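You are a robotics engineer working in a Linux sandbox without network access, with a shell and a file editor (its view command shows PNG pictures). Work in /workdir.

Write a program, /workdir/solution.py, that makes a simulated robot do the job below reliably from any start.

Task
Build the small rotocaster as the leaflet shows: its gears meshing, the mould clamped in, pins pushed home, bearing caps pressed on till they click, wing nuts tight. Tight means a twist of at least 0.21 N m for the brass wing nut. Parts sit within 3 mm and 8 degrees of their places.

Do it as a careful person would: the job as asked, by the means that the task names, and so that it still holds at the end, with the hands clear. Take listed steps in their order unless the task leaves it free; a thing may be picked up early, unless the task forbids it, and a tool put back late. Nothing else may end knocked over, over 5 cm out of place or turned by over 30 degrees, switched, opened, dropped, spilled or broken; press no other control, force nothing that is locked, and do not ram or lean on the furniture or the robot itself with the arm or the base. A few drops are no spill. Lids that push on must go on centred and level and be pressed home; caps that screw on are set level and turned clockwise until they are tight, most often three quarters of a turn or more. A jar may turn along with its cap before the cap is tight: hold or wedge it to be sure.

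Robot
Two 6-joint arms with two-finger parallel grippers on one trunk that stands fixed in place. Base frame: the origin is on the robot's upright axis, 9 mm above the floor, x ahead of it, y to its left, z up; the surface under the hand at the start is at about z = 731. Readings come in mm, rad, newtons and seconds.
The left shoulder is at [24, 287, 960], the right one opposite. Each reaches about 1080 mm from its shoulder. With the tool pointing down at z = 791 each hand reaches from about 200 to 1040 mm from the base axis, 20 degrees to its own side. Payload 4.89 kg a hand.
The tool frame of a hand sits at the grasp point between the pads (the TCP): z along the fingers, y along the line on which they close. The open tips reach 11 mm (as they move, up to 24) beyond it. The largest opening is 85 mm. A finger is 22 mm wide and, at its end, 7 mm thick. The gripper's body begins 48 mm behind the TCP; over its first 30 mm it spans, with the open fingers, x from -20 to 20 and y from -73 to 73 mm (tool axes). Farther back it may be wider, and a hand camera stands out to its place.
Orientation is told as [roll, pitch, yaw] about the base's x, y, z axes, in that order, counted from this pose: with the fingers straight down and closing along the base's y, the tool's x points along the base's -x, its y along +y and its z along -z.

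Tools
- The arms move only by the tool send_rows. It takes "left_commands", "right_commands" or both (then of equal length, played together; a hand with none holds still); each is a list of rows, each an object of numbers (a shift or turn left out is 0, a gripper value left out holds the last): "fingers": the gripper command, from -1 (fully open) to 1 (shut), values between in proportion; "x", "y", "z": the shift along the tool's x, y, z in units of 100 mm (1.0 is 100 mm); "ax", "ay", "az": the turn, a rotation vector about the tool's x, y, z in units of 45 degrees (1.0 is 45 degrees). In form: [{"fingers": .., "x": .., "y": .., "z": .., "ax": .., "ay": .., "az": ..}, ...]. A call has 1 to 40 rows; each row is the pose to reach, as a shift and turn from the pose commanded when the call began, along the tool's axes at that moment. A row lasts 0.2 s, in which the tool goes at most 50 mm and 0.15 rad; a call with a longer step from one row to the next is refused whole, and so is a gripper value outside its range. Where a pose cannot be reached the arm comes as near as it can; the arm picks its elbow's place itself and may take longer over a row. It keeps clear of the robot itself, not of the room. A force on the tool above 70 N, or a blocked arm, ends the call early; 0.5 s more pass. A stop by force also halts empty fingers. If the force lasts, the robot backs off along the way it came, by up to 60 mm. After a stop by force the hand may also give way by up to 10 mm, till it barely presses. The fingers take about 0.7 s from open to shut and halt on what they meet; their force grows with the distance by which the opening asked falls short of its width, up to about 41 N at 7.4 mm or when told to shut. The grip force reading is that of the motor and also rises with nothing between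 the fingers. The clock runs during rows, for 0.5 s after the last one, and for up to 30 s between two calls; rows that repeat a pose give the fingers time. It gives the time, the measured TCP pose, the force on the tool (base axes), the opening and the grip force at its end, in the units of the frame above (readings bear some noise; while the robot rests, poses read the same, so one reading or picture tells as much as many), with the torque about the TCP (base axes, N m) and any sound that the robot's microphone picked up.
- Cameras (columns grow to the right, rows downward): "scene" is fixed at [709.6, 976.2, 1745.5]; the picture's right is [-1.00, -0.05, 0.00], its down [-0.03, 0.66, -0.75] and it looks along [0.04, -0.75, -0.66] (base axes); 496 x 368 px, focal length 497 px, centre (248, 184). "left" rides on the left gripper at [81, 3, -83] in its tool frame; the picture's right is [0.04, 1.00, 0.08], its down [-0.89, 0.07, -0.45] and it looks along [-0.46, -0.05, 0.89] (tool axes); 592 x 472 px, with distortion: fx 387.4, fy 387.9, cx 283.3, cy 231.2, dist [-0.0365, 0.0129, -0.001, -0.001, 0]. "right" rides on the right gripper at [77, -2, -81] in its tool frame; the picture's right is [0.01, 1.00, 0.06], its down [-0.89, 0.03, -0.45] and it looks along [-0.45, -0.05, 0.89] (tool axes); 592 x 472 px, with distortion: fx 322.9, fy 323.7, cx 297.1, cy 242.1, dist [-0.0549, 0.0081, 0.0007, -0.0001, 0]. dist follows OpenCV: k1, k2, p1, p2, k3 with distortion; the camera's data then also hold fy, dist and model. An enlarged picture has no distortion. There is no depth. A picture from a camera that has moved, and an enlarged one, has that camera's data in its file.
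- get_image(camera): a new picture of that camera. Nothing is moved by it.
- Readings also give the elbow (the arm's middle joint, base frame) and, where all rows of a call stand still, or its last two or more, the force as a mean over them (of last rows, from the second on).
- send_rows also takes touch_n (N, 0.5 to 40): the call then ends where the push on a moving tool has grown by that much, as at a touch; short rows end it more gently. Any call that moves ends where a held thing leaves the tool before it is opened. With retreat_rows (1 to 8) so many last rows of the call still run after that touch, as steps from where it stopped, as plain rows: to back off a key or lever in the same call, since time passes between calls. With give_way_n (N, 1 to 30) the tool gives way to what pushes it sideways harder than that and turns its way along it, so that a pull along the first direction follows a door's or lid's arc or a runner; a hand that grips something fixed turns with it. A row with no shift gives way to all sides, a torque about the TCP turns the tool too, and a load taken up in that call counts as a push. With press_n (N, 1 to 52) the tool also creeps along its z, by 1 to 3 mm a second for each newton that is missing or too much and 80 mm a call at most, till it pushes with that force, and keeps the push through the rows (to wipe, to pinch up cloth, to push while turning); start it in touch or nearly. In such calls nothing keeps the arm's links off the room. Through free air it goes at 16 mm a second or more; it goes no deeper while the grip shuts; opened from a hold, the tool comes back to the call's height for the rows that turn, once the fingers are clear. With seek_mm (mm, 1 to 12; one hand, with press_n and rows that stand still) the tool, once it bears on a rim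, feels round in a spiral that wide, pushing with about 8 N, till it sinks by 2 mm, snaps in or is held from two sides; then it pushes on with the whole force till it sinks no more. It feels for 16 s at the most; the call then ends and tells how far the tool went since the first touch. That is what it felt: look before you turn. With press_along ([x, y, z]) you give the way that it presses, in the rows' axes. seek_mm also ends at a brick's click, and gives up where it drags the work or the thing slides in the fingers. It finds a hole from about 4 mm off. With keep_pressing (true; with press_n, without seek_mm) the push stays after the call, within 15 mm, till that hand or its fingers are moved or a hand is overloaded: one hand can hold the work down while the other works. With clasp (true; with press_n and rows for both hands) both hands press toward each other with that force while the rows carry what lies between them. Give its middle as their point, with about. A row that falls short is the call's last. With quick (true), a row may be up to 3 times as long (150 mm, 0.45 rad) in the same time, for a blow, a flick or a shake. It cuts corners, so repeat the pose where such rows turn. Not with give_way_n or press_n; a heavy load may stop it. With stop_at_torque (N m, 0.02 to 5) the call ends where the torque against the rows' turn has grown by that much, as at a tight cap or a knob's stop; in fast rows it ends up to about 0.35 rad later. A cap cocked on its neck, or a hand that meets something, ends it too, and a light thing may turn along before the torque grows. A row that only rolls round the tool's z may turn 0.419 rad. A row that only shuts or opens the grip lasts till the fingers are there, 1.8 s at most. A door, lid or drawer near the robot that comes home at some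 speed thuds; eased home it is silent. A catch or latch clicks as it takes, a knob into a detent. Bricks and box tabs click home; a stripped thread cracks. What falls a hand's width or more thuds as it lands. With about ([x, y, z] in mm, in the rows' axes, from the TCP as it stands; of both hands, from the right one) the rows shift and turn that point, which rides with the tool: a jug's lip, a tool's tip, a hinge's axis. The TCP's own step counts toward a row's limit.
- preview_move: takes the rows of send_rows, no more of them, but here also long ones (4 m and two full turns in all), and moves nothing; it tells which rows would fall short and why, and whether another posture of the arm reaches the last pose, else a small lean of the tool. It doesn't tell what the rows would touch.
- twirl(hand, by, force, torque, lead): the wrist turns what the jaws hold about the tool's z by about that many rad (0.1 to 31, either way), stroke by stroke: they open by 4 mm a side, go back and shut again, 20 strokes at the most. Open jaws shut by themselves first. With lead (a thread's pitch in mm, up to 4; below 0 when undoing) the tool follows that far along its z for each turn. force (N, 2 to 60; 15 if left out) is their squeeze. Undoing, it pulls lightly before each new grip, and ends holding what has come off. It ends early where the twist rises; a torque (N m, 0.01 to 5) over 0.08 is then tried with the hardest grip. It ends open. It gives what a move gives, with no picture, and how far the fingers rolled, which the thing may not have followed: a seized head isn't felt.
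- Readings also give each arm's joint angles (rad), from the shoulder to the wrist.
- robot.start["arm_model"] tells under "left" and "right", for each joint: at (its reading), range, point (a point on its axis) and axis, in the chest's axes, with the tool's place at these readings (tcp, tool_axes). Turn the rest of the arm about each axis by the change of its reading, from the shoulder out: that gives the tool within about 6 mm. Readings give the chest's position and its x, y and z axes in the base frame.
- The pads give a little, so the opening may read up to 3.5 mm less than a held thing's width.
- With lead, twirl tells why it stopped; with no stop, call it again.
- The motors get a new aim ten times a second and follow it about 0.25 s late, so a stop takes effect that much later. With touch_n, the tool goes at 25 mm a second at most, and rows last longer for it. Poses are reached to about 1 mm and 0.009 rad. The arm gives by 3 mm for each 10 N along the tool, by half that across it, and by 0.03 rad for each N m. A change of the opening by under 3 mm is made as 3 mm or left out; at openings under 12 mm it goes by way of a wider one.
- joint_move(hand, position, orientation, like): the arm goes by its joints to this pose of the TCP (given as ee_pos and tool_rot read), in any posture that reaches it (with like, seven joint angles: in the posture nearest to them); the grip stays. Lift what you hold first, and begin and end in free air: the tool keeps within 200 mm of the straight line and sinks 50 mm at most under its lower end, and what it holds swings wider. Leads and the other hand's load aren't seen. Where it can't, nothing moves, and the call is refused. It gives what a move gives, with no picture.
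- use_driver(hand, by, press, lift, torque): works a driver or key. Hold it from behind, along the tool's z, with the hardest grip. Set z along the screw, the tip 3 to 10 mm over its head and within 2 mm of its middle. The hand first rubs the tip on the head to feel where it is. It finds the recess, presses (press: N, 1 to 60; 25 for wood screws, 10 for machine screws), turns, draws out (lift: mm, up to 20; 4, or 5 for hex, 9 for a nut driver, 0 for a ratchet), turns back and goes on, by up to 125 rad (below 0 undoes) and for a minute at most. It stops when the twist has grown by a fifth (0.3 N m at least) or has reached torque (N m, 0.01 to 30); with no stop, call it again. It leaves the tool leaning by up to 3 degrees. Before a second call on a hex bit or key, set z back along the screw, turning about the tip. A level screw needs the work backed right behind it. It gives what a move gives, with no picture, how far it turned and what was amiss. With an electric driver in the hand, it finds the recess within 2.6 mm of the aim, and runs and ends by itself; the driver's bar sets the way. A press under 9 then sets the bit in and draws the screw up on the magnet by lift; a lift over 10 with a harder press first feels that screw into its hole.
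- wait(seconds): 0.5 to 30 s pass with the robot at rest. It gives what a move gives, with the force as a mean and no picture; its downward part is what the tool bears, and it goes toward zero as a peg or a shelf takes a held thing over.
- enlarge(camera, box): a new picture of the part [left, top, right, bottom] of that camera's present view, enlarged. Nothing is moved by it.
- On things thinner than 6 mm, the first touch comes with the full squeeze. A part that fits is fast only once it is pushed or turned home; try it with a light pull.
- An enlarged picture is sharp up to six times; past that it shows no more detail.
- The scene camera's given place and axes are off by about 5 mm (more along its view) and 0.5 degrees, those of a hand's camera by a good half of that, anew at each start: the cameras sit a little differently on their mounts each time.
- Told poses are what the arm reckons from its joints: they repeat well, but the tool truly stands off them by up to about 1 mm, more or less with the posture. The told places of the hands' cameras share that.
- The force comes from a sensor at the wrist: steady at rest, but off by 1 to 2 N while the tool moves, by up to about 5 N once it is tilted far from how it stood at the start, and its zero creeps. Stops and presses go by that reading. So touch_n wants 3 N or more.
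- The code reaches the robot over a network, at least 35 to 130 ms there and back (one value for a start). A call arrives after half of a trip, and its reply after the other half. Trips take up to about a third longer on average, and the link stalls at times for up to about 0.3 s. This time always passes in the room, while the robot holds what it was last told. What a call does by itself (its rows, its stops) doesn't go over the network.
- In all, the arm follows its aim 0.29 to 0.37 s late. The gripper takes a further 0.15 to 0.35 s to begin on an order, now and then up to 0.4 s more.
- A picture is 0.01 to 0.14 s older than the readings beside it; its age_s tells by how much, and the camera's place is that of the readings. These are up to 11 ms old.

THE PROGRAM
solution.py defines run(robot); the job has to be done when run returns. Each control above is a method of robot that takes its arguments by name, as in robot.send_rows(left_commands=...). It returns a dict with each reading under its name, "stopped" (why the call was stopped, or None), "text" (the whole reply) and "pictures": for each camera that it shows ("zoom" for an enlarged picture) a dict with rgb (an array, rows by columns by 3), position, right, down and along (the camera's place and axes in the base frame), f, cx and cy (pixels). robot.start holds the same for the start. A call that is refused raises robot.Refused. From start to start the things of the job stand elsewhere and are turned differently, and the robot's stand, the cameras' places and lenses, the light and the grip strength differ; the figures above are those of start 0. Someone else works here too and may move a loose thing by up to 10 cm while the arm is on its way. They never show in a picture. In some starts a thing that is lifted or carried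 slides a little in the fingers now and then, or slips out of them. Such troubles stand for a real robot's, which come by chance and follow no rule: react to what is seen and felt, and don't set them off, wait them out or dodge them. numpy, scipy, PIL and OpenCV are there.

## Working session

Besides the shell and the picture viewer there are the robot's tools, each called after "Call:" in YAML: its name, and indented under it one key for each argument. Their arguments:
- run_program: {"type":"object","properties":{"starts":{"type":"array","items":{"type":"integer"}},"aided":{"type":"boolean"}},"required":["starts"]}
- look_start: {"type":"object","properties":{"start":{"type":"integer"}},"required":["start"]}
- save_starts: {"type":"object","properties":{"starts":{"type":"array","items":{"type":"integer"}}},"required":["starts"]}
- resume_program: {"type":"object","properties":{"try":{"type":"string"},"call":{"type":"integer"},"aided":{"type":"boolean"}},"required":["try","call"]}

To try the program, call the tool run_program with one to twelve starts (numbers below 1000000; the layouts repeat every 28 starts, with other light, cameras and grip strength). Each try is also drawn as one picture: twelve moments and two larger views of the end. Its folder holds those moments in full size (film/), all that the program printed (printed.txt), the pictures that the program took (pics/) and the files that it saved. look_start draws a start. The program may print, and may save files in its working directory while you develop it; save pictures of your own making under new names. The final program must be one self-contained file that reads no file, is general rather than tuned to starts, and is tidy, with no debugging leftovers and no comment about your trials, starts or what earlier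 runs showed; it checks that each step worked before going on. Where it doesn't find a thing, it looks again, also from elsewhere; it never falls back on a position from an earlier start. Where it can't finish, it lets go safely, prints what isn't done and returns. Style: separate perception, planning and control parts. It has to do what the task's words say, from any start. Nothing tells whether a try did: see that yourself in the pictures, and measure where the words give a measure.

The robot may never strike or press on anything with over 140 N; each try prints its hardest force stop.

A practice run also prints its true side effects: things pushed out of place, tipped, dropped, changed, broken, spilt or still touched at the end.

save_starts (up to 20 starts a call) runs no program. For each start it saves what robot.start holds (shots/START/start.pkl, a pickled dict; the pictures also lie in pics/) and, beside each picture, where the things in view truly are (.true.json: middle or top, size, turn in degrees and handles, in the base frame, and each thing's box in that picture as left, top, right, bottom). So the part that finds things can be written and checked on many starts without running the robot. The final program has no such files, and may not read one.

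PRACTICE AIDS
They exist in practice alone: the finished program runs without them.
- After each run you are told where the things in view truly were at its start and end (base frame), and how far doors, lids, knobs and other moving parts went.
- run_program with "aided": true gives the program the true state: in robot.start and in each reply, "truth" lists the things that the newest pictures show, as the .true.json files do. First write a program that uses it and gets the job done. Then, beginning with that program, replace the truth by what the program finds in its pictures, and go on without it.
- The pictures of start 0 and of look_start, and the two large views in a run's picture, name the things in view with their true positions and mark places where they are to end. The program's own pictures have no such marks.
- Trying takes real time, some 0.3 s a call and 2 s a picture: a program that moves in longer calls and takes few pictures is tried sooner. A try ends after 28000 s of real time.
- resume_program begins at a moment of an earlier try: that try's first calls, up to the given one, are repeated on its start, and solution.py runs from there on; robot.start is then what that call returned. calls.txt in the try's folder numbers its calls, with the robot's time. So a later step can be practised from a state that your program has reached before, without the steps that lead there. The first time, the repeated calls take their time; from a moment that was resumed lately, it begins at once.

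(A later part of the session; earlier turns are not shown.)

Call:
run_program:
  starts: [1,13,12,20]

```text
start 1: the program crashed; ended at 1266 s after 717 calls; force stops 0; side effects: none; picture: runs/022_start1/film.png
truly, at the start (base frame, mm): caster base middle [860.0, 6.0, 762.0], turned -109.0 degrees; caster upright middle [991.0, -94.0, 796.0], turned -34.0 degrees; locking pin middle [681.0, 153.0, 745.0], turned 68.0 degrees; loading rest middle [799.0, -383.0, 788.0], turned -3.0 degrees; caster upright middle [982.0, -260.0, 796.0], turned -74.0 degrees; locking pin middle [807.0, -254.0, 745.0], turned 20.0 degrees; loading rest middle [922.0, -383.0, 788.0], turned 18.0 degrees; outer frame middle [800.0, 302.0, 753.0], turned 4.0 degrees; inner frame middle [682.0, -244.0, 770.0], turned -19.0 degrees; trial mould middle [735.0, -511.0, 758.0], turned 18.0 degrees; clamp bar middle [689.0, -65.0, 742.0], turned 178.0 degrees; caster crank middle [833.0, 445.0, 747.0], turned 38.0 degrees; long bearing cap middle [723.0, 79.0, 744.0], turned -18.0 degrees; long bearing cap middle [641.0, 165.0, 744.0], turned 145.0 degrees; short bearing cap middle [997.0, 435.0, 744.0], turned 166.0 degrees; short bearing cap middle [641.0, -47.0, 744.0], turned 101.0 degrees
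truly, at the end (base frame, mm): caster base middle [749.0, 25.0, 762.0], turned -82.0 degrees; caster upright middle [767.0, -110.0, 815.0], turned -82.0 degrees; locking pin middle [728.0, 175.0, 774.0], turned 16.0 degrees; loading rest middle [755.0, -21.0, 796.0], turned 98.0 degrees; caster upright middle [730.0, 162.0, 815.0], turned -82.0 degrees; locking pin middle [769.0, -124.0, 774.0], turned 16.0 degrees; loading rest middle [737.0, 106.0, 781.0], turned 98.0 degrees; outer frame middle [736.0, 36.0, 864.0], turned 98.0 degrees; inner frame middle [733.0, 50.0, 858.0], turned -82.0 degrees; trial mould middle [735.0, -511.0, 758.0], turned 18.0 degrees; clamp bar middle [920.0, -210.0, 742.0], turned 120.0 degrees; caster crank middle [833.0, 445.0, 747.0], turned 38.0 degrees; long bearing cap middle [767.0, -110.0, 872.0], turned -82.0 degrees; long bearing cap middle [730.0, 163.0, 872.0], turned 97.0 degrees; short bearing cap middle [997.0, 435.0, 744.0], turned 166.0 degrees; short bearing cap middle [641.0, -47.0, 744.0], turned 101.0 degrees
4] found inner frame 0.04 [895.43 178.78 769.76]
[519] found inner frame 0.15 [1144.26  -23.06  769.76]
[519] found inner frame 0.14 [1129.7   -26.66  769.76]
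[521] found inner frame 0.14 [1144.25  -22.77  769.76]
[540] found inner frame 0.15 [1082.96  -50.98  769.76]
[540] found inner frame 0.14 [1113.16 -109.46  769.76]
[577] setback not found: inner frame
[582] found inner frame 0.08 [902.43 171.29 769.76]
[582] found inner frame 0.06 [895.31 186.36 769.76]
[582] found inner frame 0.05 [892.77  -3.68 769.76]
[582] found inner frame 0.03 [897.06 -58.38 769.76]
[584] found inner frame 0.06 [895.34 185.01 769.76]
[589] found inner frame 0.15 [1144.65  -23.11  769.76]
[589] found inner frame 0.14 [1136.35  -32.38  769.76]
[591] found inner frame 0.14 [1138.51  -15.75  769.76]
[610] found inner frame 0.15 [1123.81 -101.65  769.76]
[610] found inner frame 0.14 [1083.17  -59.55  769.76]
[647] setback not found: inner frame
[652] found inner frame 0.07 [895.9  186.61 769.76]
[652] found inner frame 0.07 [902.44 172.89 769.76]
[652] found inner frame 0.04 [893.07  -4.69 769.76]
[652] found inner frame 0.04 [897.16 -57.97 769.76]
[654] found inner frame 0.06 [894.49 179.93 769.76]
[659] found inner frame 0.16 [1145.13  -24.72  769.76]
[659] found inner frame 0.14 [1136.54  -32.45  769.76]
[661] found inner frame 0.15 [1144.76  -22.29  769.76]
[680] found inner frame 0.15 [1123.21 -101.72  769.76]
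[680] found inner frame 0.14 [1083.45  -56.93  769.76]
[717] setback not found: inner frame
Traceback (most recent call last):
  File "solution.py", line 4, in run
    def run(robot): lib.dev_run(robot,None,99)
                    ~~~~~~~~~~~^^^^^^^^^^^^^^^
  File "/workdir/dev/lib.py", line 52, in dev_run
    try: dev_job(robot,resume).work()
         ~~~~~~~~~~~~~~~~~~~~~~~~~~^^
  File "/workdir/src/80_job.py", line 78, in work
    self.persist(self.build, seat)
    ~~~~~~~~~~~~^^^^^^^^^^^^^^^^^^
  File "/workdir/src/80_job.py", line 63, in persist
    self.recover()
    ~~~~~~~~~~~~^^
  File "/workdir/src/80_job.py", line 57, in recover
    self.fitter.find_missing()
    ~~~~~~~~~~~~~~~~~~~~~~~~^^
  File "/workdir/src/65_looking.py", line 72, in find_missing
    raise Setback(f"not found: {', '.join(world.missing())}")
lib.Setback: not found: inner frame

start 13: the program crashed; ended at 261 s after 139 calls; force stops 0; side effects: none; picture: runs/022_start13/film.png
truly, at the start (base frame, mm): caster base middle [869.0, -34.0, 774.0], turned -95.0 degrees; caster upright middle [979.0, -493.0, 808.0], turned 10.0 degrees; locking pin middle [648.0, 123.0, 757.0], turned -87.0 degrees; loading rest middle [749.0, -443.0, 800.0], turned -16.0 degrees; caster upright middle [918.0, -264.0, 808.0], turned 154.0 degrees; locking pin middle [705.0, 120.0, 757.0], turned 20.0 degrees; loading rest middle [843.0, -421.0, 800.0], turned 11.0 degrees; outer frame middle [794.0, 283.0, 765.0], turned -7.0 degrees; inner frame middle [632.0, -339.0, 782.0], turned -11.0 degrees; trial mould middle [1092.0, -329.0, 770.0], turned 10.0 degrees; clamp bar middle [628.0, -113.0, 755.0], turned -57.0 degrees; caster crank middle [840.0, 426.0, 759.0], turned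 19.0 degrees; long bearing cap middle [722.0, -137.0, 756.0], turned -107.0 degrees; long bearing cap middle [666.0, 41.0, 756.0], turned 21.0 degrees; short bearing cap middle [732.0, -75.0, 756.0], turned 143.0 degrees; short bearing cap middle [739.0, 0.0, 756.0], turned 95.0 degrees
truly, at the end (base frame, mm): caster base middle [787.0, -76.0, 774.0], turned -96.0 degrees; caster upright middle [802.0, 59.0, 826.0], turned 83.0 degrees; locking pin middle [648.0, 123.0, 757.0], turned -87.0 degrees; loading rest middle [749.0, -443.0, 800.0], turned -16.0 degrees; caster upright middle [729.0, 29.0, 794.0], turned -120.0 degrees; locking pin middle [705.0, 120.0, 757.0], turned 20.0 degrees; loading rest middle [843.0, -421.0, 800.0], turned 11.0 degrees; outer frame middle [794.0, 283.0, 765.0], turned -7.0 degrees; inner frame middle [632.0, -339.0, 782.0], turned -11.0 degrees; trial mould middle [1092.0, -329.0, 770.0], turned 10.0 degrees; clamp bar middle [628.0, -113.0, 755.0], turned -57.0 degrees; caster crank middle [840.0, 426.0, 759.0], turned 19.0 degrees; long bearing cap middle [649.0, -180.0, 756.0], turned 179.0 degrees; long bearing cap middle [666.0, 41.0, 756.0], turned 21.0 degrees; short bearing cap middle [830.0, -300.0, 756.0], turned 30.0 degrees; short bearing cap middle [649.0, -30.0, 756.0], turned 120.0 degrees
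.04  -6.17 807.66]
[92] found upright 0.17 [675.49 -20.83 807.66]
[92] found upright 0.17 [673.35 -49.48 807.66]
[94] found upright 0.29 [577.82   0.23 807.66]
[94] found upright 0.25 [616.83 -15.77 807.66]
[94] found upright 0.22 [663.29  -9.4  807.66]
[94] found upright 0.17 [664.47 -37.39 807.66]
[99] found upright 0.41 [572.65 135.89 774.99]
[101] confirm upright 0.83 v0101
[104] grip upright right 0.13 0.56
[109] measure 83 u87 b83 v0109
[109] line up [ 0.43 -0.23 12.81] [-0.17  0.13  0.84]
[113] measure 83 u79 b82 v0113
[113] line up [ 0.3   0.12 -0.49] [ 0.2  -0.21 -0.18]
[114] in [0.32 0.15 0.34]
[118] measure 82 u88 b81 v0118
[118] seated True [-0.52 -0.46 -0.25] [ 0.06  0.61 -0.66]
== ck2 call 118 t 220 real 188
[120] confirm upright 0.21 v0120
[120] setback the upright isn't where it was
[132] found upright 0.33 [583.72 141.79 774.99]
[139] found upright 0.43 [1195.58 -179.05  757.26]
[139] found upright 0.38 [1184.32 -168.41  757.26]
[139] found upright 0.37 [1183.74 -196.22  757.26]
[139] found upright 0.26 [1189.38 -211.54  757.26]
[139] found upright 0.23 [1201.44  160.4   774.99]
[139] found upright 0.22 [1098.64  150.79  757.26]
[139] found upright 0.21 [1201.08  197.18  774.99]
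[139] found upright 0.19 [1201.35  186.63  774.99]
[139] setback there is no grip that takes the upright to its seat
[139] setback there is no grip that takes the upright to its seat
[139] setback there is no grip that takes the upright to its seat
[139] setback there is no grip that takes the upright to its seat
[139] setback there is no grip that takes the upright to its seat
Traceback (most recent call last):
  File "solution.py", line 4, in run
    def run(robot): lib.dev_run(robot,None,99)
                    ~~~~~~~~~~~^^^^^^^^^^^^^^^
  File "/workdir/dev/lib.py", line 52, in dev_run
    try: dev_job(robot,resume).work()
         ~~~~~~~~~~~~~~~~~~~~~~~~~~^^
  File "/workdir/src/80_job.py", line 78, in work
    self.persist(self.build, seat)
    ~~~~~~~~~~~~^^^^^^^^^^^^^^^^^^
  File "/workdir/src/80_job.py", line 64, in persist
    return step(*arguments)
  File "/workdir/src/80_job.py", line 45, in build
    raise Setback(f"there is no grip that takes the {seat.name} to its seat")
lib.Setback: there is no grip that takes the upright to its seat

start 12: the program crashed; ended at 1236 s after 665 calls; force stops 0; side effects: rc bar is still touched; rc nut1 is still touched; rc nut1 does not stay where it was left; rc bar does not stay where it was left; picture: runs/022_start12/film.png
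truly, at the start (base frame, mm): caster base middle [901.0, -45.0, 774.0], turned -102.0 degrees; caster upright middle [915.0, -302.0, 811.0], turned -37.0 degrees; locking pin middle [636.0, -36.0, 756.0], turned -95.0 degrees; loading rest middle [771.0, -399.0, 803.0], turned 12.0 degrees; caster upright middle [1026.0, -399.0, 811.0], turned 73.0 degrees; locking pin middle [755.0, 60.0, 756.0], turned 133.0 degrees; loading rest middle [831.0, -402.0, 803.0], turned -1.0 degrees; outer frame middle [807.0, 261.0, 764.0], turned -3.0 degrees; inner frame middle [653.0, -389.0, 783.0], turned 2.0 degrees; trial mould middle [678.0, -566.0, 770.0], turned 175.0 degrees; clamp bar middle [619.0, -148.0, 753.0], turned -6.0 degrees; caster crank middle [760.0, 426.0, 758.0], turned 23.0 degrees; long bearing cap middle [703.0, -49.0, 755.0], turned 129.0 degrees; long bearing cap middle [687.0, 82.0, 755.0], turned -179.0 degrees; short bearing cap middle [696.0, -109.0, 755.0], turned 68.0 degrees; short bearing cap middle [886.0, 452.0, 755.0], turned -110.0 degrees
truly, at the end (base frame, mm): caster base middle [702.0, -49.0, 774.0], turned -95.0 degrees; caster upright middle [716.0, 100.0, 832.0], turned 85.0 degrees; locking pin middle [717.0, 116.0, 787.0], turned 168.0 degrees; loading rest middle [707.0, 2.0, 812.0], turned 85.0 degrees; caster upright middle [689.0, -199.0, 832.0], turned 85.0 degrees; locking pin middle [687.0, -213.0, 787.0], turned 2.0 degrees; loading rest middle [697.0, -100.0, 812.0], turned 85.0 degrees; outer frame middle [691.0, -39.0, 886.0], turned 85.0 degrees; inner frame middle [689.0, -49.0, 905.0], turned 85.0 degrees; trial mould middle [702.0, -46.0, 898.0], turned 85.0 degrees; clamp bar middle [703.0, -50.0, 934.0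], turned -95.0 degrees; caster crank middle [760.0, 426.0, 758.0], turned 23.0 degrees; long bearing cap middle [689.0, -199.0, 895.0], turned -95.0 degrees; long bearing cap middle [716.0, 100.0, 895.0], turned 84.0 degrees; short bearing cap middle [777.0, -57.0, 901.0], turned 85.0 degrees; short bearing cap middle [628.0, -43.0, 901.0], turned -95.0 degrees
v0513
[513] line up [ 0.23  0.11 -0.28] [-0.57 -0.08  0.15]
[514] in [0.24 0.54 0.02]
[518] measure 93 c95 b71 u81 o96 l97 i94 s98 s96 m83 v0518
[518] seated True [ 0.1  -0.6  -0.06] [-0.02  0.9   0.17]
== ck15 call 518 t 915 real 699
[520] confirm wing nut 0.77 v0520
[523] grip wing nut left -0.29 1.83
[529] measure 87 w91 o90 l91 i84 s97 m89 c95 v0529
[529] line up [ 1.38 -0.71 14.19] [2.3  0.37 0.3 ]
[536] measure 89 w90 o94 l92 i91 s96 m79 c95 v0536
[536] line up [-0.11 -0.11 -0.12] [ 0.15 -0.12 -0.5 ]
[537] in [-0.24  0.07  7.13]
[633] twists [0.05 0.05 0.05 0.04 0.14 0.13 0.1  0.09 0.08 0.07 0.07 0.06 0.08 0.13 0.27 0.44]
[638] measure 72 w66 o89 l89 i79 s95 m81 c37 v0638
[638] seated True [-0.77  1.7   0.11] [ 1.66  5.49 -0.  ]
== ck16 call 638 t 1170 real 972
[640] confirm wing nut 0.65 v0640
[643] grip wing nut right -0.29 1.83
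[649] measure 57 w89 o90 i70 s88 m73 c19 v0649
[649] line up [-0.93 -0.18 15.62] [ 0.53 -1.17  0.08]
[660] measure 59 w87 o85 i66 s87 m66 c19 v0660
[660] setback the wing nut has slid too far in the fingers
[661] setback there is no clear way for the right arm
[662] setback there is no clear way for the right arm
[663] setback there is no clear way for the right arm
[664] setback there is no clear way for the right arm
[665] setback there is no clear way for the right arm
Traceback (most recent call last):
  File "solution.py", line 4, in run
    def run(robot): lib.dev_run(robot,None,99)
                    ~~~~~~~~~~~^^^^^^^^^^^^^^^
  File "/workdir/dev/lib.py", line 52, in dev_run
    try: dev_job(robot,resume).work()
         ~~~~~~~~~~~~~~~~~~~~~~~~~~^^
  File "/workdir/src/80_job.py", line 78, in work
    self.persist(self.build, seat)
    ~~~~~~~~~~~~^^^^^^^^^^^^^^^^^^
  File "/workdir/src/80_job.py", line 63, in persist
    self.recover()
    ~~~~~~~~~~~~^^
  File "/workdir/src/80_job.py", line 51, in recover
    self.fitter.put_away(arm)
    ~~~~~~~~~~~~~~~~~~~~^^^^^
  File "/workdir/src/70_skills.py", line 62, in put_away
    self.travel(arm, shifted(station.tool, LIFT * Z))
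    ~~~~~~~~~~~^^^^^^^^^^^^^^^^^^^^^^^^^^^^^^^^^^^^^^
  File "/workdir/src/65_looking.py", line 46, in travel
    raise Setback(f"there is no clear way for the {arm.hand} arm")
lib.Setback: there is no clear way for the right arm

start 20: the program crashed; ended at 486 s after 296 calls; force stops 0; side effects: rc pin0 is still touched; picture: runs/022_start20/film.png
truly, at the start (base frame, mm): caster base middle [943.0, -76.0, 765.0], turned 84.0 degrees; caster upright middle [768.0, -593.0, 803.0], turned -143.0 degrees; locking pin middle [681.0, 87.0, 747.0], turned -116.0 degrees; loading rest middle [901.0, -476.0, 794.0], turned -2.0 degrees; caster upright middle [783.0, -290.0, 803.0], turned -15.0 degrees; locking pin middle [681.0, -43.0, 747.0], turned -48.0 degrees; loading rest middle [957.0, -432.0, 794.0], turned 6.0 degrees; outer frame middle [839.0, 233.0, 755.0], turned 3.0 degrees; inner frame middle [772.0, -441.0, 775.0], turned 106.0 degrees; trial mould middle [1042.0, -391.0, 761.0], turned -30.0 degrees; clamp bar middle [694.0, -159.0, 743.0], turned 3.0 degrees; caster crank middle [810.0, 412.0, 749.0], turned 60.0 degrees; long bearing cap middle [662.0, 462.0, 746.0], turned -25.0 degrees; long bearing cap middle [740.0, -77.0, 746.0], turned -11.0 degrees; short bearing cap middle [643.0, -130.0, 746.0], turned 97.0 degrees; short bearing cap middle [739.0, 360.0, 746.0], turned -3.0 degrees
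truly, at the end (base frame, mm): caster base middle [778.0, -100.0, 765.0], turned 97.0 degrees; caster upright middle [759.0, 50.0, 824.0], turned -83.0 degrees; locking pin middle [710.0, 449.0, 776.0], turned -26.0 degrees; loading rest middle [901.0, -476.0, 794.0], turned -2.0 degrees; caster upright middle [797.0, -250.0, 824.0], turned -83.0 degrees; locking pin middle [752.0, 106.0, 767.0], turned 93.0 degrees; loading rest middle [957.0, -432.0, 794.0], turned 6.0 degrees; outer frame middle [839.0, 233.0, 755.0], turned 3.0 degrees; inner frame middle [772.0, -441.0, 775.0], turned 106.0 degrees; trial mould middle [1042.0, -391.0, 761.0], turned -30.0 degrees; clamp bar middle [861.0, -630.0, 743.0], turned -60.0 degrees; caster crank middle [810.0, 412.0, 749.0], turned 60.0 degrees; long bearing cap middle [662.0, 462.0, 746.0], turned -25.0 degrees; long bearing cap middle [710.0, -329.0, 746.0], turned -60.0 degrees; short bearing cap middle [643.0, -130.0, 746.0], turned 97.0 degrees; short bearing cap middle [739.0, 360.0, 746.0], turned -3.0 degrees
.45] [1.97 1.55 0.47]
[223] measure 83 p79 b90 u70 v0223
[223] line up [-0.58 -0.65  0.47] [-0.16 -0.35 -0.11]
[230] measure 81 p79 b88 u68 v0230
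[230] line up [ 0.06 -0.5   0.1 ] [ 0.25 -0.5  -0.14]
[236] pushed [  3.  -13.8  -2. ] False
[243] measure 70 p96 b88 u74 v0243
[243] seated True [ 41.49  -0.02 -12.05] [-2.6  -8.34 -2.22]
[243] setback the pin isn't home
[245] confirm pin 0.0 v0245
[245] setback the pin isn't where it was
[250] found pin 0.73 [719.81 424.31 745.72]
[252] confirm pin 0.94 v0252
[255] grip pin left -0.04 1.17
[257] setback there is no clear way for the left arm
[263] confirm pin 0.94 v0263
[265] confirm pin 0.94 v0265
[268] grip pin left -0.04 1.16
[270] setback there is no clear way for the left arm
[276] confirm pin 0.94 v0276
[278] confirm pin 0.94 v0278
[281] grip pin left -0.04 1.16
[283] setback there is no clear way for the left arm
[289] confirm pin 0.94 v0289
[291] confirm pin 0.94 v0291
[294] grip pin left -0.04 1.16
[296] setback there is no clear way for the left arm
Traceback (most recent call last):
  File "solution.py", line 4, in run
    def run(robot): lib.dev_run(robot,None,99)
                    ~~~~~~~~~~~^^^^^^^^^^^^^^^
  File "/workdir/dev/lib.py", line 52, in dev_run
    try: dev_job(robot,resume).work()
         ~~~~~~~~~~~~~~~~~~~~~~~~~~^^
  File "/workdir/src/80_job.py", line 78, in work
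    self.persist(self.build, seat)
    ~~~~~~~~~~~~^^^^^^^^^^^^^^^^^^
  File "/workdir/src/80_job.py", line 64, in persist
    return step(*arguments)
  File "/workdir/src/80_job.py", line 39, in build
    return self.fitter.fit_in(min(filter(None, transfers), key=lambda transfer: transfer.cost), seat)
           ~~~~~~~~~~~~~~~~~~^^^^^^^^^^^^^^^^^^^^^^^^^^^^^^^^^^^^^^^^^^^^^^^^^^^^^^^^^^^^^^^^^^^^^^^^
  File "/workdir/src/70_skills.py", line 180, in fit_in
    self.carry(transfer, -way * (seat.depth + 20))
    ~~~~~~~~~~^^^^^^^^^^^^^^^^^^^^^^^^^^^^^^^^^^^^
  File "/workdir/src/70_skills.py", line 38, in carry
    self.travel(transfer.arm, shifted(transfer.put.tool, lead))
    ~~~~~~~~~~~^^^^^^^^^^^^^^^^^^^^^^^^^^^^^^^^^^^^^^^^^^^^^^^^
  File "/workdir/src/65_looking.py", line 46, in travel
    raise Setback(f"there is no clear way for the {arm.hand} arm")
lib.Setback: there is no clear way for the left arm
```

```bash
cd /workdir && wc -l src/*.py dev/*.py && cat src/00_head.py src/10_geometry.py src/20_kit.py
```

```text
    17 src/00_head.py
   288 src/10_geometry.py
   227 src/20_kit.py
    90 src/30_body.py
   229 src/40_views.py
   270 src/45_search.py
   111 src/48_world.py
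   129 src/50_planning.py
   284 src/55_grasps.py
   180 src/60_control.py
    72 src/65_looking.py
   202 src/70_skills.py
    83 src/80_job.py
    32 dev/cad0.py
   135 dev/cad1.py
    18 dev/cad2.py
    12 dev/cal1.py
     9 dev/cal2.py
    28 dev/col1.py
    20 dev/col2.py
    65 dev/collect1.py
    37 dev/collect2.py
    14 dev/dbg.py
    15 dev/det1.py
    14 dev/ed.py
    16 dev/g1.py
    53 dev/lib.py
    27 dev/mini.py
    14 dev/mont.py
    13 dev/o1.py
    44 dev/plan1.py
    16 dev/survey_sol.py
    27 dev/sv.py
     7 dev/truth.py
     7 dev/vs.py
  2805 total
"""Builds the small rotocaster that the leaflet shows.

The file has these parts: geometry, the kit, the robot's body, perception, planning, control and the job.
Lengths are in mm, angles in rad and poses are 4 x 4 matrices.
"""
import itertools
from dataclasses import dataclass, field, replace
from functools import cached_property, lru_cache

import cv2
import numpy as np
from scipy.optimize import least_squares
from scipy.spatial.transform import Rotation


class Setback(Exception):
    """A step didn't work as planned."""
# ======================================================================================================================
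# Geometry
# ======================================================================================================================

X, Y, Z = np.eye(3)
DEG = np.pi / 180


def dot(a, b):
    return np.einsum("...i,...i->...", a, b)


def cross(a, b):
    return a[..., (1, 2, 0)] * b[..., (2, 0, 1)] - a[..., (2, 0, 1)] * b[..., (1, 2, 0)]


def norm(v):
    return np.sqrt(dot(v, v))


def unit(v):
    return v / np.maximum(norm(v), 1e-9)[..., None]


def turn(vector):
    return cv2.Rodrigues(np.array(vector, float))[0]


def turn_vector(rotation):
    return Rotation.from_matrix(rotation).as_rotvec()


def pose(position=(0, 0, 0), rotation=None):
    result = np.eye(4)
    result[:3, 3] = position
    if rotation is not None:
        result[:3, :3] = rotation
    return result


def inverse(frame):
    return pose(-frame[:3, :3].T @ frame[:3, 3], frame[:3, :3].T)


def apply(frame, points):
    return np.asarray(points, float) @ frame[:3, :3].T + frame[:3, 3]


def shifted(frame, shift):
    return pose(frame[:3, 3] + shift, frame[:3, :3])


def nudged(frame, step, pivot):
    """The frame turned by step[3:6] about the pivot and shifted by step[:3]."""
    rotation = turn(step[3:6])
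    return pose(pivot + step[:3] + rotation @ (frame[:3, 3] - pivot), rotation @ frame[:3, :3])


def difference(a, b, point=(0, 0, 0)):
    """The shift of a point that rides with the frame, and the turn, that lead from b to a."""
    return np.r_[apply(a, point) - apply(b, point), turn_vector(a[:3, :3] @ b[:3, :3].T)]


def between(a, b, share):
    return nudged(a, share * difference(b, a), a[:3, 3])


def frame_along(axis):
    """Some right-handed axes whose third is the given one."""
    first = unit(cross(np.eye(3)[np.argmax(np.abs(axis), -1) - 1], axis))
    return np.stack([first, cross(axis, first), axis], -1)


@dataclass
class Boxes:
    """Oriented boxes: centres (n, 3), axes (n, 3, 3) and half sizes (n, 3), each grown by a radius (n)."""
    centres: np.ndarray
    axes: np.ndarray
    halves: np.ndarray
    radii: np.ndarray

    @staticmethod
    def of(solids):
        return Boxes(*(np.array([getattr(s, name) for s in solids]) for name in ("centre", "axes", "half")),
                     np.zeros(len(solids)))

    @staticmethod
    def capsules(starts, ends, radii):
        starts, ends = np.array(starts, float), np.array(ends, float)
        return Boxes((starts + ends) / 2, frame_along(unit(ends - starts)), np.outer(norm(ends - starts) / 2, Z),
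                     np.array(radii, float))

    @staticmethod
    def join(groups):
        return Boxes(*(np.concatenate([getattr(g, name) for g in groups])
                       for name in ("centres", "axes", "halves", "radii")))

    def moved(self, frame):
        return Boxes(apply(frame, self.centres), frame[:3, :3] @ self.axes, self.halves, self.radii)

    @property
    def corners(self):
        signs = np.array(list(itertools.product((-1, 1), repeat=3)))
        return self.centres[:, None] + (signs * (self.halves + self.radii[:, None])[:, None]) @ self.axes.mT

    def reach(self, direction):
        """How far the boxes reach along a direction."""
        return np.max(self.centres @ direction + dot(np.abs(direction @ self.axes), self.halves) + self.radii)

    def local(self, points):
        """The points (m, 3) in the axes of each box: (m, n, 3)."""
        flat = points @ self.axes.transpose(1, 0, 2).reshape(3, -1)
        return flat.reshape(len(points), len(self.axes), 3) - np.einsum("ni,nij->nj", self.centres, self.axes)

    def crossings(self, eye, points, margin=0.0):
        """The shares of the way from the eye to each point at which it enters and leaves each box."""
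        start = self.local(eye[None])
        way = self.local(points) - start
        way[np.abs(way) < 1e-9] = 1e-9
        halves = np.sign(way) * (self.halves + (self.radii + margin)[:, None])
        near, far = (-halves - start) / way, (halves - start) / way
        return (np.maximum(np.maximum(near[..., 0], near[..., 1]), near[..., 2]),
                np.minimum(np.minimum(far[..., 0], far[..., 1]), far[..., 2]), start, way)

    def blocks(self, eye, points, margin=0.0):
        near, far, _, _ = self.crossings(eye, points, margin)
        return ((near < far) & (near > 0) & (near < 1)).any(1)

    def gap(self, other, limit=30.0):
        """A lower bound on the distance to other boxes (below zero where they overlap), at most the limit."""
        spans = [np.einsum("nij,nj->ni", np.abs(b.axes), b.halves) + b.radii[:, None] for b in (self, other)]
        offsets = other.centres[None] - self.centres[:, None]
        i, j = np.nonzero((np.abs(offsets) < spans[0][:, None] + spans[1][None] + limit).all(-1))
        if not len(i):
            return limit
        a, b = self.axes[i].transpose(0, 2, 1), other.axes[j].transpose(0, 2, 1)
        crossed = cross(a[:, :, None], b[:, None]).reshape(-1, 9, 3) + 1e-7 * a[:, :1]
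        lines = unit(np.concatenate([a, b, crossed, offsets[i, j, None] + 1e-7], 1))
        apart = np.abs(dot(lines, offsets[i, j, None]))
        for boxes, k in ((self, i), (other, j)):
            apart -= dot(np.abs(lines @ boxes.axes[k]), boxes.halves[k, None]) + boxes.radii[k, None]
        return min(limit, apart.max(1).min())


@dataclass
class Solid:
    """A box, or a rod along its third axis. With no material it is a cut; a rough one has no edges to go by."""
    centre: np.ndarray
    axes: np.ndarray
    half: np.ndarray
    material: str
    rounding: float = 0.0
    is_rod: bool = False
    is_rough: bool = False


def box(xs, ys, zs, material=None, rounding=0.0, rotation=np.eye(3)):
    """A box between the given bounds; a single number is a width about zero."""
    bounds = np.array([(-v / 2, v / 2) if np.isscalar(v) else sorted(v) for v in (xs, ys, zs)], float)
    return Solid(bounds.mean(1), rotation, np.ptp(bounds, axis=1) / 2, material, rounding)


def rod(start, along, length, diameter, material=None, rounding=0.0):
    half = np.array([diameter, diameter, length], float) / 2
    return Solid(np.array(start, float) + along * length / 2, frame_along(along), half, material, rounding, True)


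def rough(solid):
    return replace(solid, is_rough=True)


class Shape:
    """A rigid shape made of solids and cuts, with samples of its edges and of its faces."""

    def __init__(self, solids, scale=1.0, spacing=3.0):
        self.solids = [replace(s, centre=s.centre * scale, half=s.half * scale) for s in solids]
        self.spacing = spacing * scale
        self.all = Boxes.of(self.solids)
        self.boxes = Boxes.of([s for s in self.solids if s.material])
        self.is_rod = np.array([s.is_rod for s in self.solids])
        self.is_cut = np.array([s.material is None for s in self.solids])
        self.high = np.array([self.boxes.reach(axis) for axis in np.eye(3)])
        self.low = -np.array([self.boxes.reach(-axis) for axis in np.eye(3)])
        self.centre = (self.low + self.high) / 2
        self.radius = norm(self.high - self.low) / 2
        self.corners = np.array(list(itertools.product(*zip(self.low, self.high))))
        self.edges = self._sample_edges()
        self.flanks = self._sample_flanks()
        self.faces = self._sample_faces()
        materials, counts = np.unique(self.faces[2], return_counts=True)
        self.material = str(materials[counts.argmax()])

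    def contains(self, points, material=None):
        local = np.abs(self.all.local(points))
        halves = self.all.halves + 0.01
        inside = (local < halves).all(-1) & (~self.is_rod | (norm(local[..., :2]) < halves[:, 0]))
        counted = [s.material == material for s in self.solids] if material else ~self.is_cut
        return inside[:, counted].any(1) & ~inside[:, self.is_cut].any(1)

    def blocks(self, eye, points):
        """For each point, whether the shape lies between it and the eye."""
        near, far, start, way = self.all.crossings(eye, points, 0.02 * self.is_cut)
        if self.is_rod.any():
            s, w = start[:, self.is_rod, :2], way[:, self.is_rod, :2]
            middle, radii = -dot(s, w) / dot(w, w), self.all.halves[self.is_rod, 0]
            chord = np.sqrt(np.maximum(middle ** 2 - (dot(s, s) - radii ** 2) / dot(w, w), 0))
            near[:, self.is_rod] = np.maximum(near[:, self.is_rod], middle - chord)
            far[:, self.is_rod] = np.minimum(far[:, self.is_rod], middle + chord)
        stops = np.where(self.is_cut, far, near) + 1e-6
        ray, solid = np.nonzero((near < far) & (stops > 0) & (stops < 1))
        inside = (near[ray] < stops[ray, solid, None]) & (stops[ray, solid, None] < far[ray])
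        blocked = np.zeros(len(points), bool)
        blocked[ray[inside[:, ~self.is_cut].any(1) & ~inside[:, self.is_cut].any(1)]] = True
        return blocked

    def _steps(self, half, spacing):
        count = max(1, round(2 * half / spacing))
        return ((np.arange(count) + 0.5) / count * 2 - 1) * half

    def _ring(self, solid, spacing):
        count = max(12, round(2 * np.pi * solid.half[0] / spacing))
        angles = (np.arange(count) + 0.5) / count * 2 * np.pi
        return np.c_[np.cos(angles), np.sin(angles)] @ solid.axes.T[:2]

    def _sample_edges(self):
        """Rows of point, the normals of the two faces that meet there, and rounding, on all outward edges."""
        rows = []
        for solid in (s for s in self.solids if not s.is_rough):
            axes = solid.axes.T
            if solid.is_rod:
                for end, out in itertools.product((-1, 1), self._ring(solid, self.spacing / 2)):
                    point = solid.centre + end * solid.half[2] * axes[2] + solid.half[0] * out
                    rows.append(np.r_[point, out, axes[2], solid.rounding])
                continue
            for (i, j, k), a, b in itertools.product(((0, 1, 2), (1, 2, 0), (2, 0, 1)), (-1, 1), (-1, 1)):
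                middle = solid.centre + a * solid.half[i] * axes[i] + b * solid.half[j] * axes[j]
                for step in self._steps(solid.half[k] - solid.rounding, min(self.spacing, max(2, solid.half[k] / 2))):
                    rows.append(np.r_[middle + step * axes[k], axes[i], axes[j], solid.rounding])
        rows = np.array(rows)
        signs = np.array(list(itertools.product((-1, 1), repeat=2)))
        filled = np.array([self.contains(rows[:, :3] + 0.1 * (a * rows[:, 3:6] + b * rows[:, 6:9])) for a, b in signs])
        outward = -signs[filled.argmax(0)]
        rows[:, 3:6] *= outward[:, :1]
        rows[:, 6:9] *= outward[:, 1:]
        return rows[filled.sum(0) == 1]

    def _sample_flanks(self):
        """Rows of point on the axis, axis and signed radius, for the outlines of rods."""
        rows = [np.r_[s.centre + step * s.axes[:, 2], s.axes[:, 2], side * s.half[0]]
                for s in self.solids if s.is_rod and s.material and s.half[2] > 1.5 and not s.is_rough
                for step in self._steps(s.half[2] - s.rounding, min(self.spacing, s.half[2] / 1.5))
                for side in (-1, 1)]
        return np.array(rows).reshape(-1, 7)

    def _sample_faces(self):
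        """Points, normals and materials on the outer faces."""
        samples = []
        for solid in (s for s in self.solids if s.material):
            axes, spacing = solid.axes.T, 1.5 * self.spacing
            if solid.is_rod:
                samples += [(solid.centre + step * axes[2] + solid.half[0] * out, out, solid.material)
                            for out in self._ring(solid, spacing)[::2] for step in self._steps(solid.half[2], spacing)]
                continue
            for (i, j, k), side in itertools.product(((0, 1, 2), (1, 2, 0), (2, 0, 1)), (-1, 1)):
                middle = solid.centre + side * solid.half[k] * axes[k]
                samples += [(middle + a * axes[i] + b * axes[j], side * axes[k], solid.material)
                            for a in self._steps(solid.half[i], spacing) for b in self._steps(solid.half[j], spacing)]
        points, normals, materials = map(np.array, zip(*samples))
        bare = self.contains(points - 0.1 * normals) & ~self.contains(points + 0.1 * normals)
        return points[bare], normals[bare], materials[bare]

    def outline(self, eye):
        """Points, tangents and outward directions of the edges that face an eye given in the shape's frame."""
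        points, first, second, rounding = np.split(self.edges, (3, 6, 9), axis=1)
        sight = unit(eye - points)
        facing = np.c_[dot(first, sight), dot(second, sight)]
        tangents = cross(first, second)
        sideways = unit(cross(tangents, sight))
        sideways *= np.sign(dot(sideways, first + second))[:, None]
        outward = np.where(facing.min(1, keepdims=True) > 0, unit(first + second), sideways)
        points = points + rounding * (outward - first - second)
        keep = (facing.max(1) > 0.05) & (np.abs(dot(tangents, sight)) < 0.95)
        centres, axes, radii = np.split(self.flanks, (3, 6), axis=1)
        across = cross(axes, unit(eye - centres))
        broadside = norm(across) > 0.3
        across = unit(across)
        return (np.r_[points[keep], (centres + radii * across)[broadside]], np.r_[tangents[keep], axes[broadside]],
                np.r_[(outward * (0.15 + rounding * 0.5))[keep], (0.15 * np.sign(radii) * across)[broadside]])
# ======================================================================================================================
# The kit
# ======================================================================================================================
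# Each part is drawn as it stands in the machine: x along the base toward the crank, y toward the gears, z up.

SIDES = (1, -1)
HALF_TURN = turn(np.pi * Z)
FLIPS = (HALF_TURN, turn(np.pi * X), turn(np.pi * Y))
ON_SIDE, ON_END = turn(np.pi / 2 * X), turn(np.pi / 2 * Y)


@dataclass
class Pinch:
    """A place where the pads can hold a part: its middle, the line of closing, the width, and how poor it is."""
    point: tuple
    axis: np.ndarray
    width: float
    cost: float = 0.0


@dataclass
class Kind:
    """A kind of part: alike lists the turns that leave it the same, fallen the other ways in which it can lie."""
    count: int
    solids: list
    pinches: list
    alike: tuple = ()
    fallen: tuple = ()
    spacing: float = 3.0


def both_sides(make):
    return [item for side in SIDES for item in make(side)]


KIT = {
    "rest": Kind(
        2, [box(18, 156, (0, 108.8), "orange", 1.2)],
        [Pinch((0, y, 96), X, 18, abs(y) / 40) for y in (0, 30, -30, 62, -62)],
        FLIPS, (ON_SIDE, ON_END), 6),
    "base": Kind(
        1, [box(340, 190, (0, 20), "pine", 0.8)] + both_sides(lambda s: [
            box((124 * s, 166 * s), 88, (20, 54), "pine", 0.8), box((135.5 * s, 154.5 * s), 57, (20, 54)),
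            rod((124 * s, 0, 41), s * X, 42, 9), box((40.5 * s, 59.5 * s), 157, (9, 20)),
            rod((145 * s, 36.3, 54), Z, 0.3, 8, "steel"), rod((145 * s, -36.3, 54), Z, 0.3, 8, "steel")]),
        [Pinch((145, y, 41), X, 42, abs(y) / 60) for y in (0, 30, -30)],
        (HALF_TURN,), (), 6),
    "upright": Kind(
        2, [box(18, 56, (0, 116), "pine", 1.2), box(18, 11, (105, 116), None, 1.2), rod((-9, 0, 21.6), X, 18, 9)]
        + both_sides(lambda s: [rod((0, 18 * s, 116), Z, 10, 6, "beech", 1.5)]),
        [Pinch((0, 0, 100), Y, 56), Pinch((0, 0, 94), X, 18, 0.2)]
        + both_sides(lambda s: [Pinch((0, 16 * s, 100), X, 18, 0.6)]),
        (HALF_TURN,), (ON_SIDE, ON_END)),
    "inner frame": Kind(
        1, [box(140, 108, (0, 12), "beech", 0.8), box(88, 52, (6, 12)),
            rod((0, -54, 12), -Y, 28, 8, "steel"), rod((0, 54, 12), Y, 46.5, 8, "steel"),
            rough(rod((0, 100.5, 12), Y, 5, 13, "brass")), rough(rod((0, 105.5, 12), Y, 2.5, 22, "brass"))]
        + both_sides(lambda s: [
            box(140, (40 * s, 54 * s), (12, 24), "beech", 0.8), box((56 * s, 70 * s), 80, (12, 24), "beech", 0.8),
            rod((0, 54 * s, 12), s * Y, 9, 16, "steel"), rod((0, 47 * s, 24), Z, 47.4, 6, "steel", 1)]),
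        both_sides(lambda s: [Pinch((63 * s, 0, 20), X, 14), Pinch((26 * s, 47, 20), Y, 14, 1.5),
                              Pinch((26 * s, -47, 20), Y, 14, 2)]),
        spacing=4),
    "outer frame": Kind(
        1, [box((156, 176), 8, (8, 16), "steel", 0.5), rough(box((-118, -110), (-10, 103), (1.2, 22.8), "black")),
            rod((-110, 92.7, 12), X, 86, 6, "steel"), rod((-24, 92.7, 12), X, 10, 12, "brass"),
            rough(rod((-14, 92.7, 12), X, 2.5, 22, "brass")), rough(rod((-11.5, 92.7, 12), X, 5, 13, "brass")),
            box((-97, -87), (80, 100), (5, 19), "steel", 0.5), box((-45, -35), (80, 100), (5, 19), "steel", 0.5)]
        + both_sides(lambda s: [
            box(210, (64 * s, 80 * s), (0, 24), "pine", 0.8), box((89 * s, 105 * s), 128, (0, 24), "pine", 0.8),
            box(9, (64 * s, 80 * s), (7.7, 24), None, 0.8), rod((105 * s, 0, 12), s * X, 51, 10, "steel"),
            rod((127 * s, 0, 12), s * X, 8, 18, "steel"), rod((15, 72 * s, 24), Z, 10, 6, "beech", 1.5),
            rod((-15, 72 * s, 24), Z, 10, 6, "beech", 1.5)]),
        [Pinch((14, 72, 12), Y, 16), Pinch((0, -72, 12), Y, 16, 0.3)]
        + both_sides(lambda s: [Pinch((97, 24 * s, 12), X, 16, 2)]),
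        spacing=4),
    "mould": Kind(
        1, [box(86, 50, (0, 46), "white", 1), rod((43, 0, 23), X, 8, 17.5, "black", 1)],
        [Pinch((x, 0, 36), Y, 50, abs(x) / 40) for x in (0, 18, -18, 31, -31)] + [Pinch((0, 14, 23), Z, 46, 1)],
        FLIPS[1:2], (ON_SIDE, ON_END.T)),
    "clamp bar": Kind(
        1, [box(20, 120, (0, 12), "beech", 0.8)] + both_sides(lambda s: [rod((0, 47 * s, 0), Z, 12, 7.7)]),
        [Pinch((0, y, 6), X, 20, abs(y) / 30) for y in (0, 25, -25)] + [Pinch((0, 0, 6), Z, 12, 1)],
        FLIPS, (ON_END,)),
    "crank": Kind(
        1, [box((0, 22), (-72, 12), 22, "black", 0.8), box((0, 20), 9, 9),
            rod((22, -60, 0), X, 34, 18, "orange", 3)],
        [Pinch((11, -39.5, 0), X, 22), Pinch((36, -60, 0), Y, 18, 1)],
        (), (FLIPS[1], ON_END.T)),
    "long cap": Kind(
        2, [box(18, 56, (0, 16), "blue", 0.6)] + both_sides(lambda s: [rod((0, 18 * s, 0), Z, 16, 7)]),
        [Pinch((0, 0, 8), Y, 56), Pinch((0, 0, 8), X, 18, 0.3)],
        FLIPS, (ON_END, ON_SIDE), 2),
    "short cap": Kind(
        2, [box(44, 16, (0, 16), "yellow", 0.6)] + both_sides(lambda s: [rod((15 * s, 0, 0), Z, 16, 7)]),
        [Pinch((0, 0, 8), X, 44), Pinch((0, 0, 8), Y, 16, 0.3)],
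        FLIPS, (ON_SIDE, ON_END), 2),
    "pin": Kind(
        2, [box((0, 26), 18, 18, "red", 2), rod((0, 0, 0), -X, 40, 8, "beech", 2)],
        [Pinch((14, 0, 0), Y, 18)],
        (ON_SIDE, FLIPS[1], ON_SIDE.T), (ON_END,), 2),
    "wing nut": Kind(
        2, [rod((0, 0, 0), Z, 7, 13.8, "brass", 1), rod((0, 0, 0), Z, 7, 6.6)]
        + both_sides(lambda s: [box((9.3 * s, 14.2 * s), 3.4, (9, 15), "brass", 0.3),
                                rough(box((5.9 * s, 12.3 * s), 3.4, (2, 13), "brass", 0, turn(0.6 * s * Y)))]),
        [Pinch((0, 0, 4), Y, 13.8)],
        (HALF_TURN,), (), 1.2),
}


@lru_cache(maxsize=64)
def shape_of(name, scale):
    return Shape(KIT[name].solids, scale, KIT[name].spacing)


@dataclass(eq=False)
class Part:
    """One part of the kit, where it is believed to be."""
    name: str
    scale: float
    pose: np.ndarray

    @property
    def kind(self):
        return KIT[self.name]

    @property
    def shape(self):
        return shape_of(self.name, round(self.scale, 4))

    @property
    def centre(self):
        return apply(self.pose, self.shape.centre)

    @property
    def corners(self):
        return apply(self.pose, self.shape.corners)

    @property
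    def boxes(self):
        return self.shape.boxes.moved(self.pose)

    def at(self, frame):
        return replace(self, pose=frame)

    def same_poses(self, frame):
        """The poses in which the part looks as it does in the given one."""
        middle = self.shape.solids[0].centre
        return [frame] + [frame @ pose(middle - rotation @ middle, rotation) for rotation in self.kind.alike]

    def nearest_pose(self, frames):
        return max(frames, key=lambda frame: np.sum(frame[:3, :3] * self.pose[:3, :3]))

    def blocks(self, eye, points):
        """For each point, whether the part lies between it and the eye."""
        way, middle = points - eye, self.centre - eye
        near = norm(np.clip(way @ middle / dot(way, way), 0, 1)[:, None] * way - middle) < self.shape.radius
        if near.any():
            back = inverse(self.pose)
            near[near] = self.shape.blocks(apply(back, eye), apply(back, points[near]))
        return near


@dataclass(eq=False)
class Seat:
    """Where a part goes on its host, over what depth it is guided, and along which of its own axes it goes in.

    The nose is the point of the part that goes in first. The backing is the point of the machine, in the base's
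    frame, that has to be held against a level push.
    """
    name: str
    host: str
    position: tuple
    depth: float
    way: np.ndarray = field(default_factory=lambda: -Z)
    rotation: np.ndarray = field(default_factory=lambda: np.eye(3))
    nose: tuple = (0, 0, 0)
    backing: tuple = None

    def frame(self, host):
        return host.pose @ pose(np.multiply(self.position, host.scale), self.rotation)

    def poses(self, part, host):
        """The poses in which the part may go in; a nut may start at any angle."""
        if self.name == "wing nut":
            return [self.frame(host) @ pose(rotation=turn(angle * DEG * Z)) for angle in range(0, 360, 30)]
        return part.same_poses(self.frame(host))

    def direction(self, host):
        return self.frame(host)[:3, :3] @ self.way

    def mouth(self, host):
        return apply(self.frame(host), (self.nose - self.way * self.depth) * host.scale)

    def offset(self, part, host):
        """The part's shift and turn from its place, in the seat's axes."""
        frame = self.frame(host)
        off = difference(part.at(frame).nearest_pose(part.same_poses(part.pose)), frame).reshape(2, 3) @ frame[:3, :3]
        return off.ravel() * (1, 1, 1, 1, 1, self.name != "wing nut")

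    def holds(self, part, host):
        """Whether the part is home."""
        off = self.offset(part, host)
        return norm(off[:3]) < 2.5 and off[:3] @ self.way > -1.5 and norm(off[3:]) < 8 * DEG

    def guides(self, part, host):
        """Whether the part has gone in, at least part of the way."""
        off = self.offset(part, host)
        return (norm(cross(off[:3], self.way)) < 2.5 and abs(off[:3] @ self.way) < self.depth * host.scale
                and norm(cross(off[3:], self.way)) < 8 * DEG)


# The leaflet's steps, in its order.
SEATS = [
    *(Seat("upright", "base", (145 * s, 0, 20), 34) for s in SIDES),
    Seat("pin", "base", (166, 0, 41), 40, -X, nose=(-40, 0, 0), backing=(-166, 0, 41)),
    Seat("pin", "base", (-166, 0, 41), 40, -X, HALF_TURN, nose=(-40, 0, 0), backing=(166, 0, 41)),
    *(Seat("rest", "base", (50 * s, 0, 9), 11) for s in SIDES),
    Seat("outer frame", "base", (0, 0, 117.5), 16),
    *(Seat("long cap", "upright", (0, 0, 116), 10) for s in SIDES),
    Seat("inner frame", "outer frame", (0, 0, 0), 21),
    *(Seat("short cap", "outer frame", (0, -72 * s, 24), 10) for s in SIDES),
    Seat("mould", "inner frame", (0, 0, 6), 6),
    Seat("clamp bar", "inner frame", (0, 0, 52), 19.4),
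    *(Seat("wing nut", "inner frame", (0, -47 * s, 64), 7.4) for s in SIDES),
    Seat("crank", "outer frame", (156.5, 0, 12), 19.5, -X, backing=(-166, 0, 41)),
]
```

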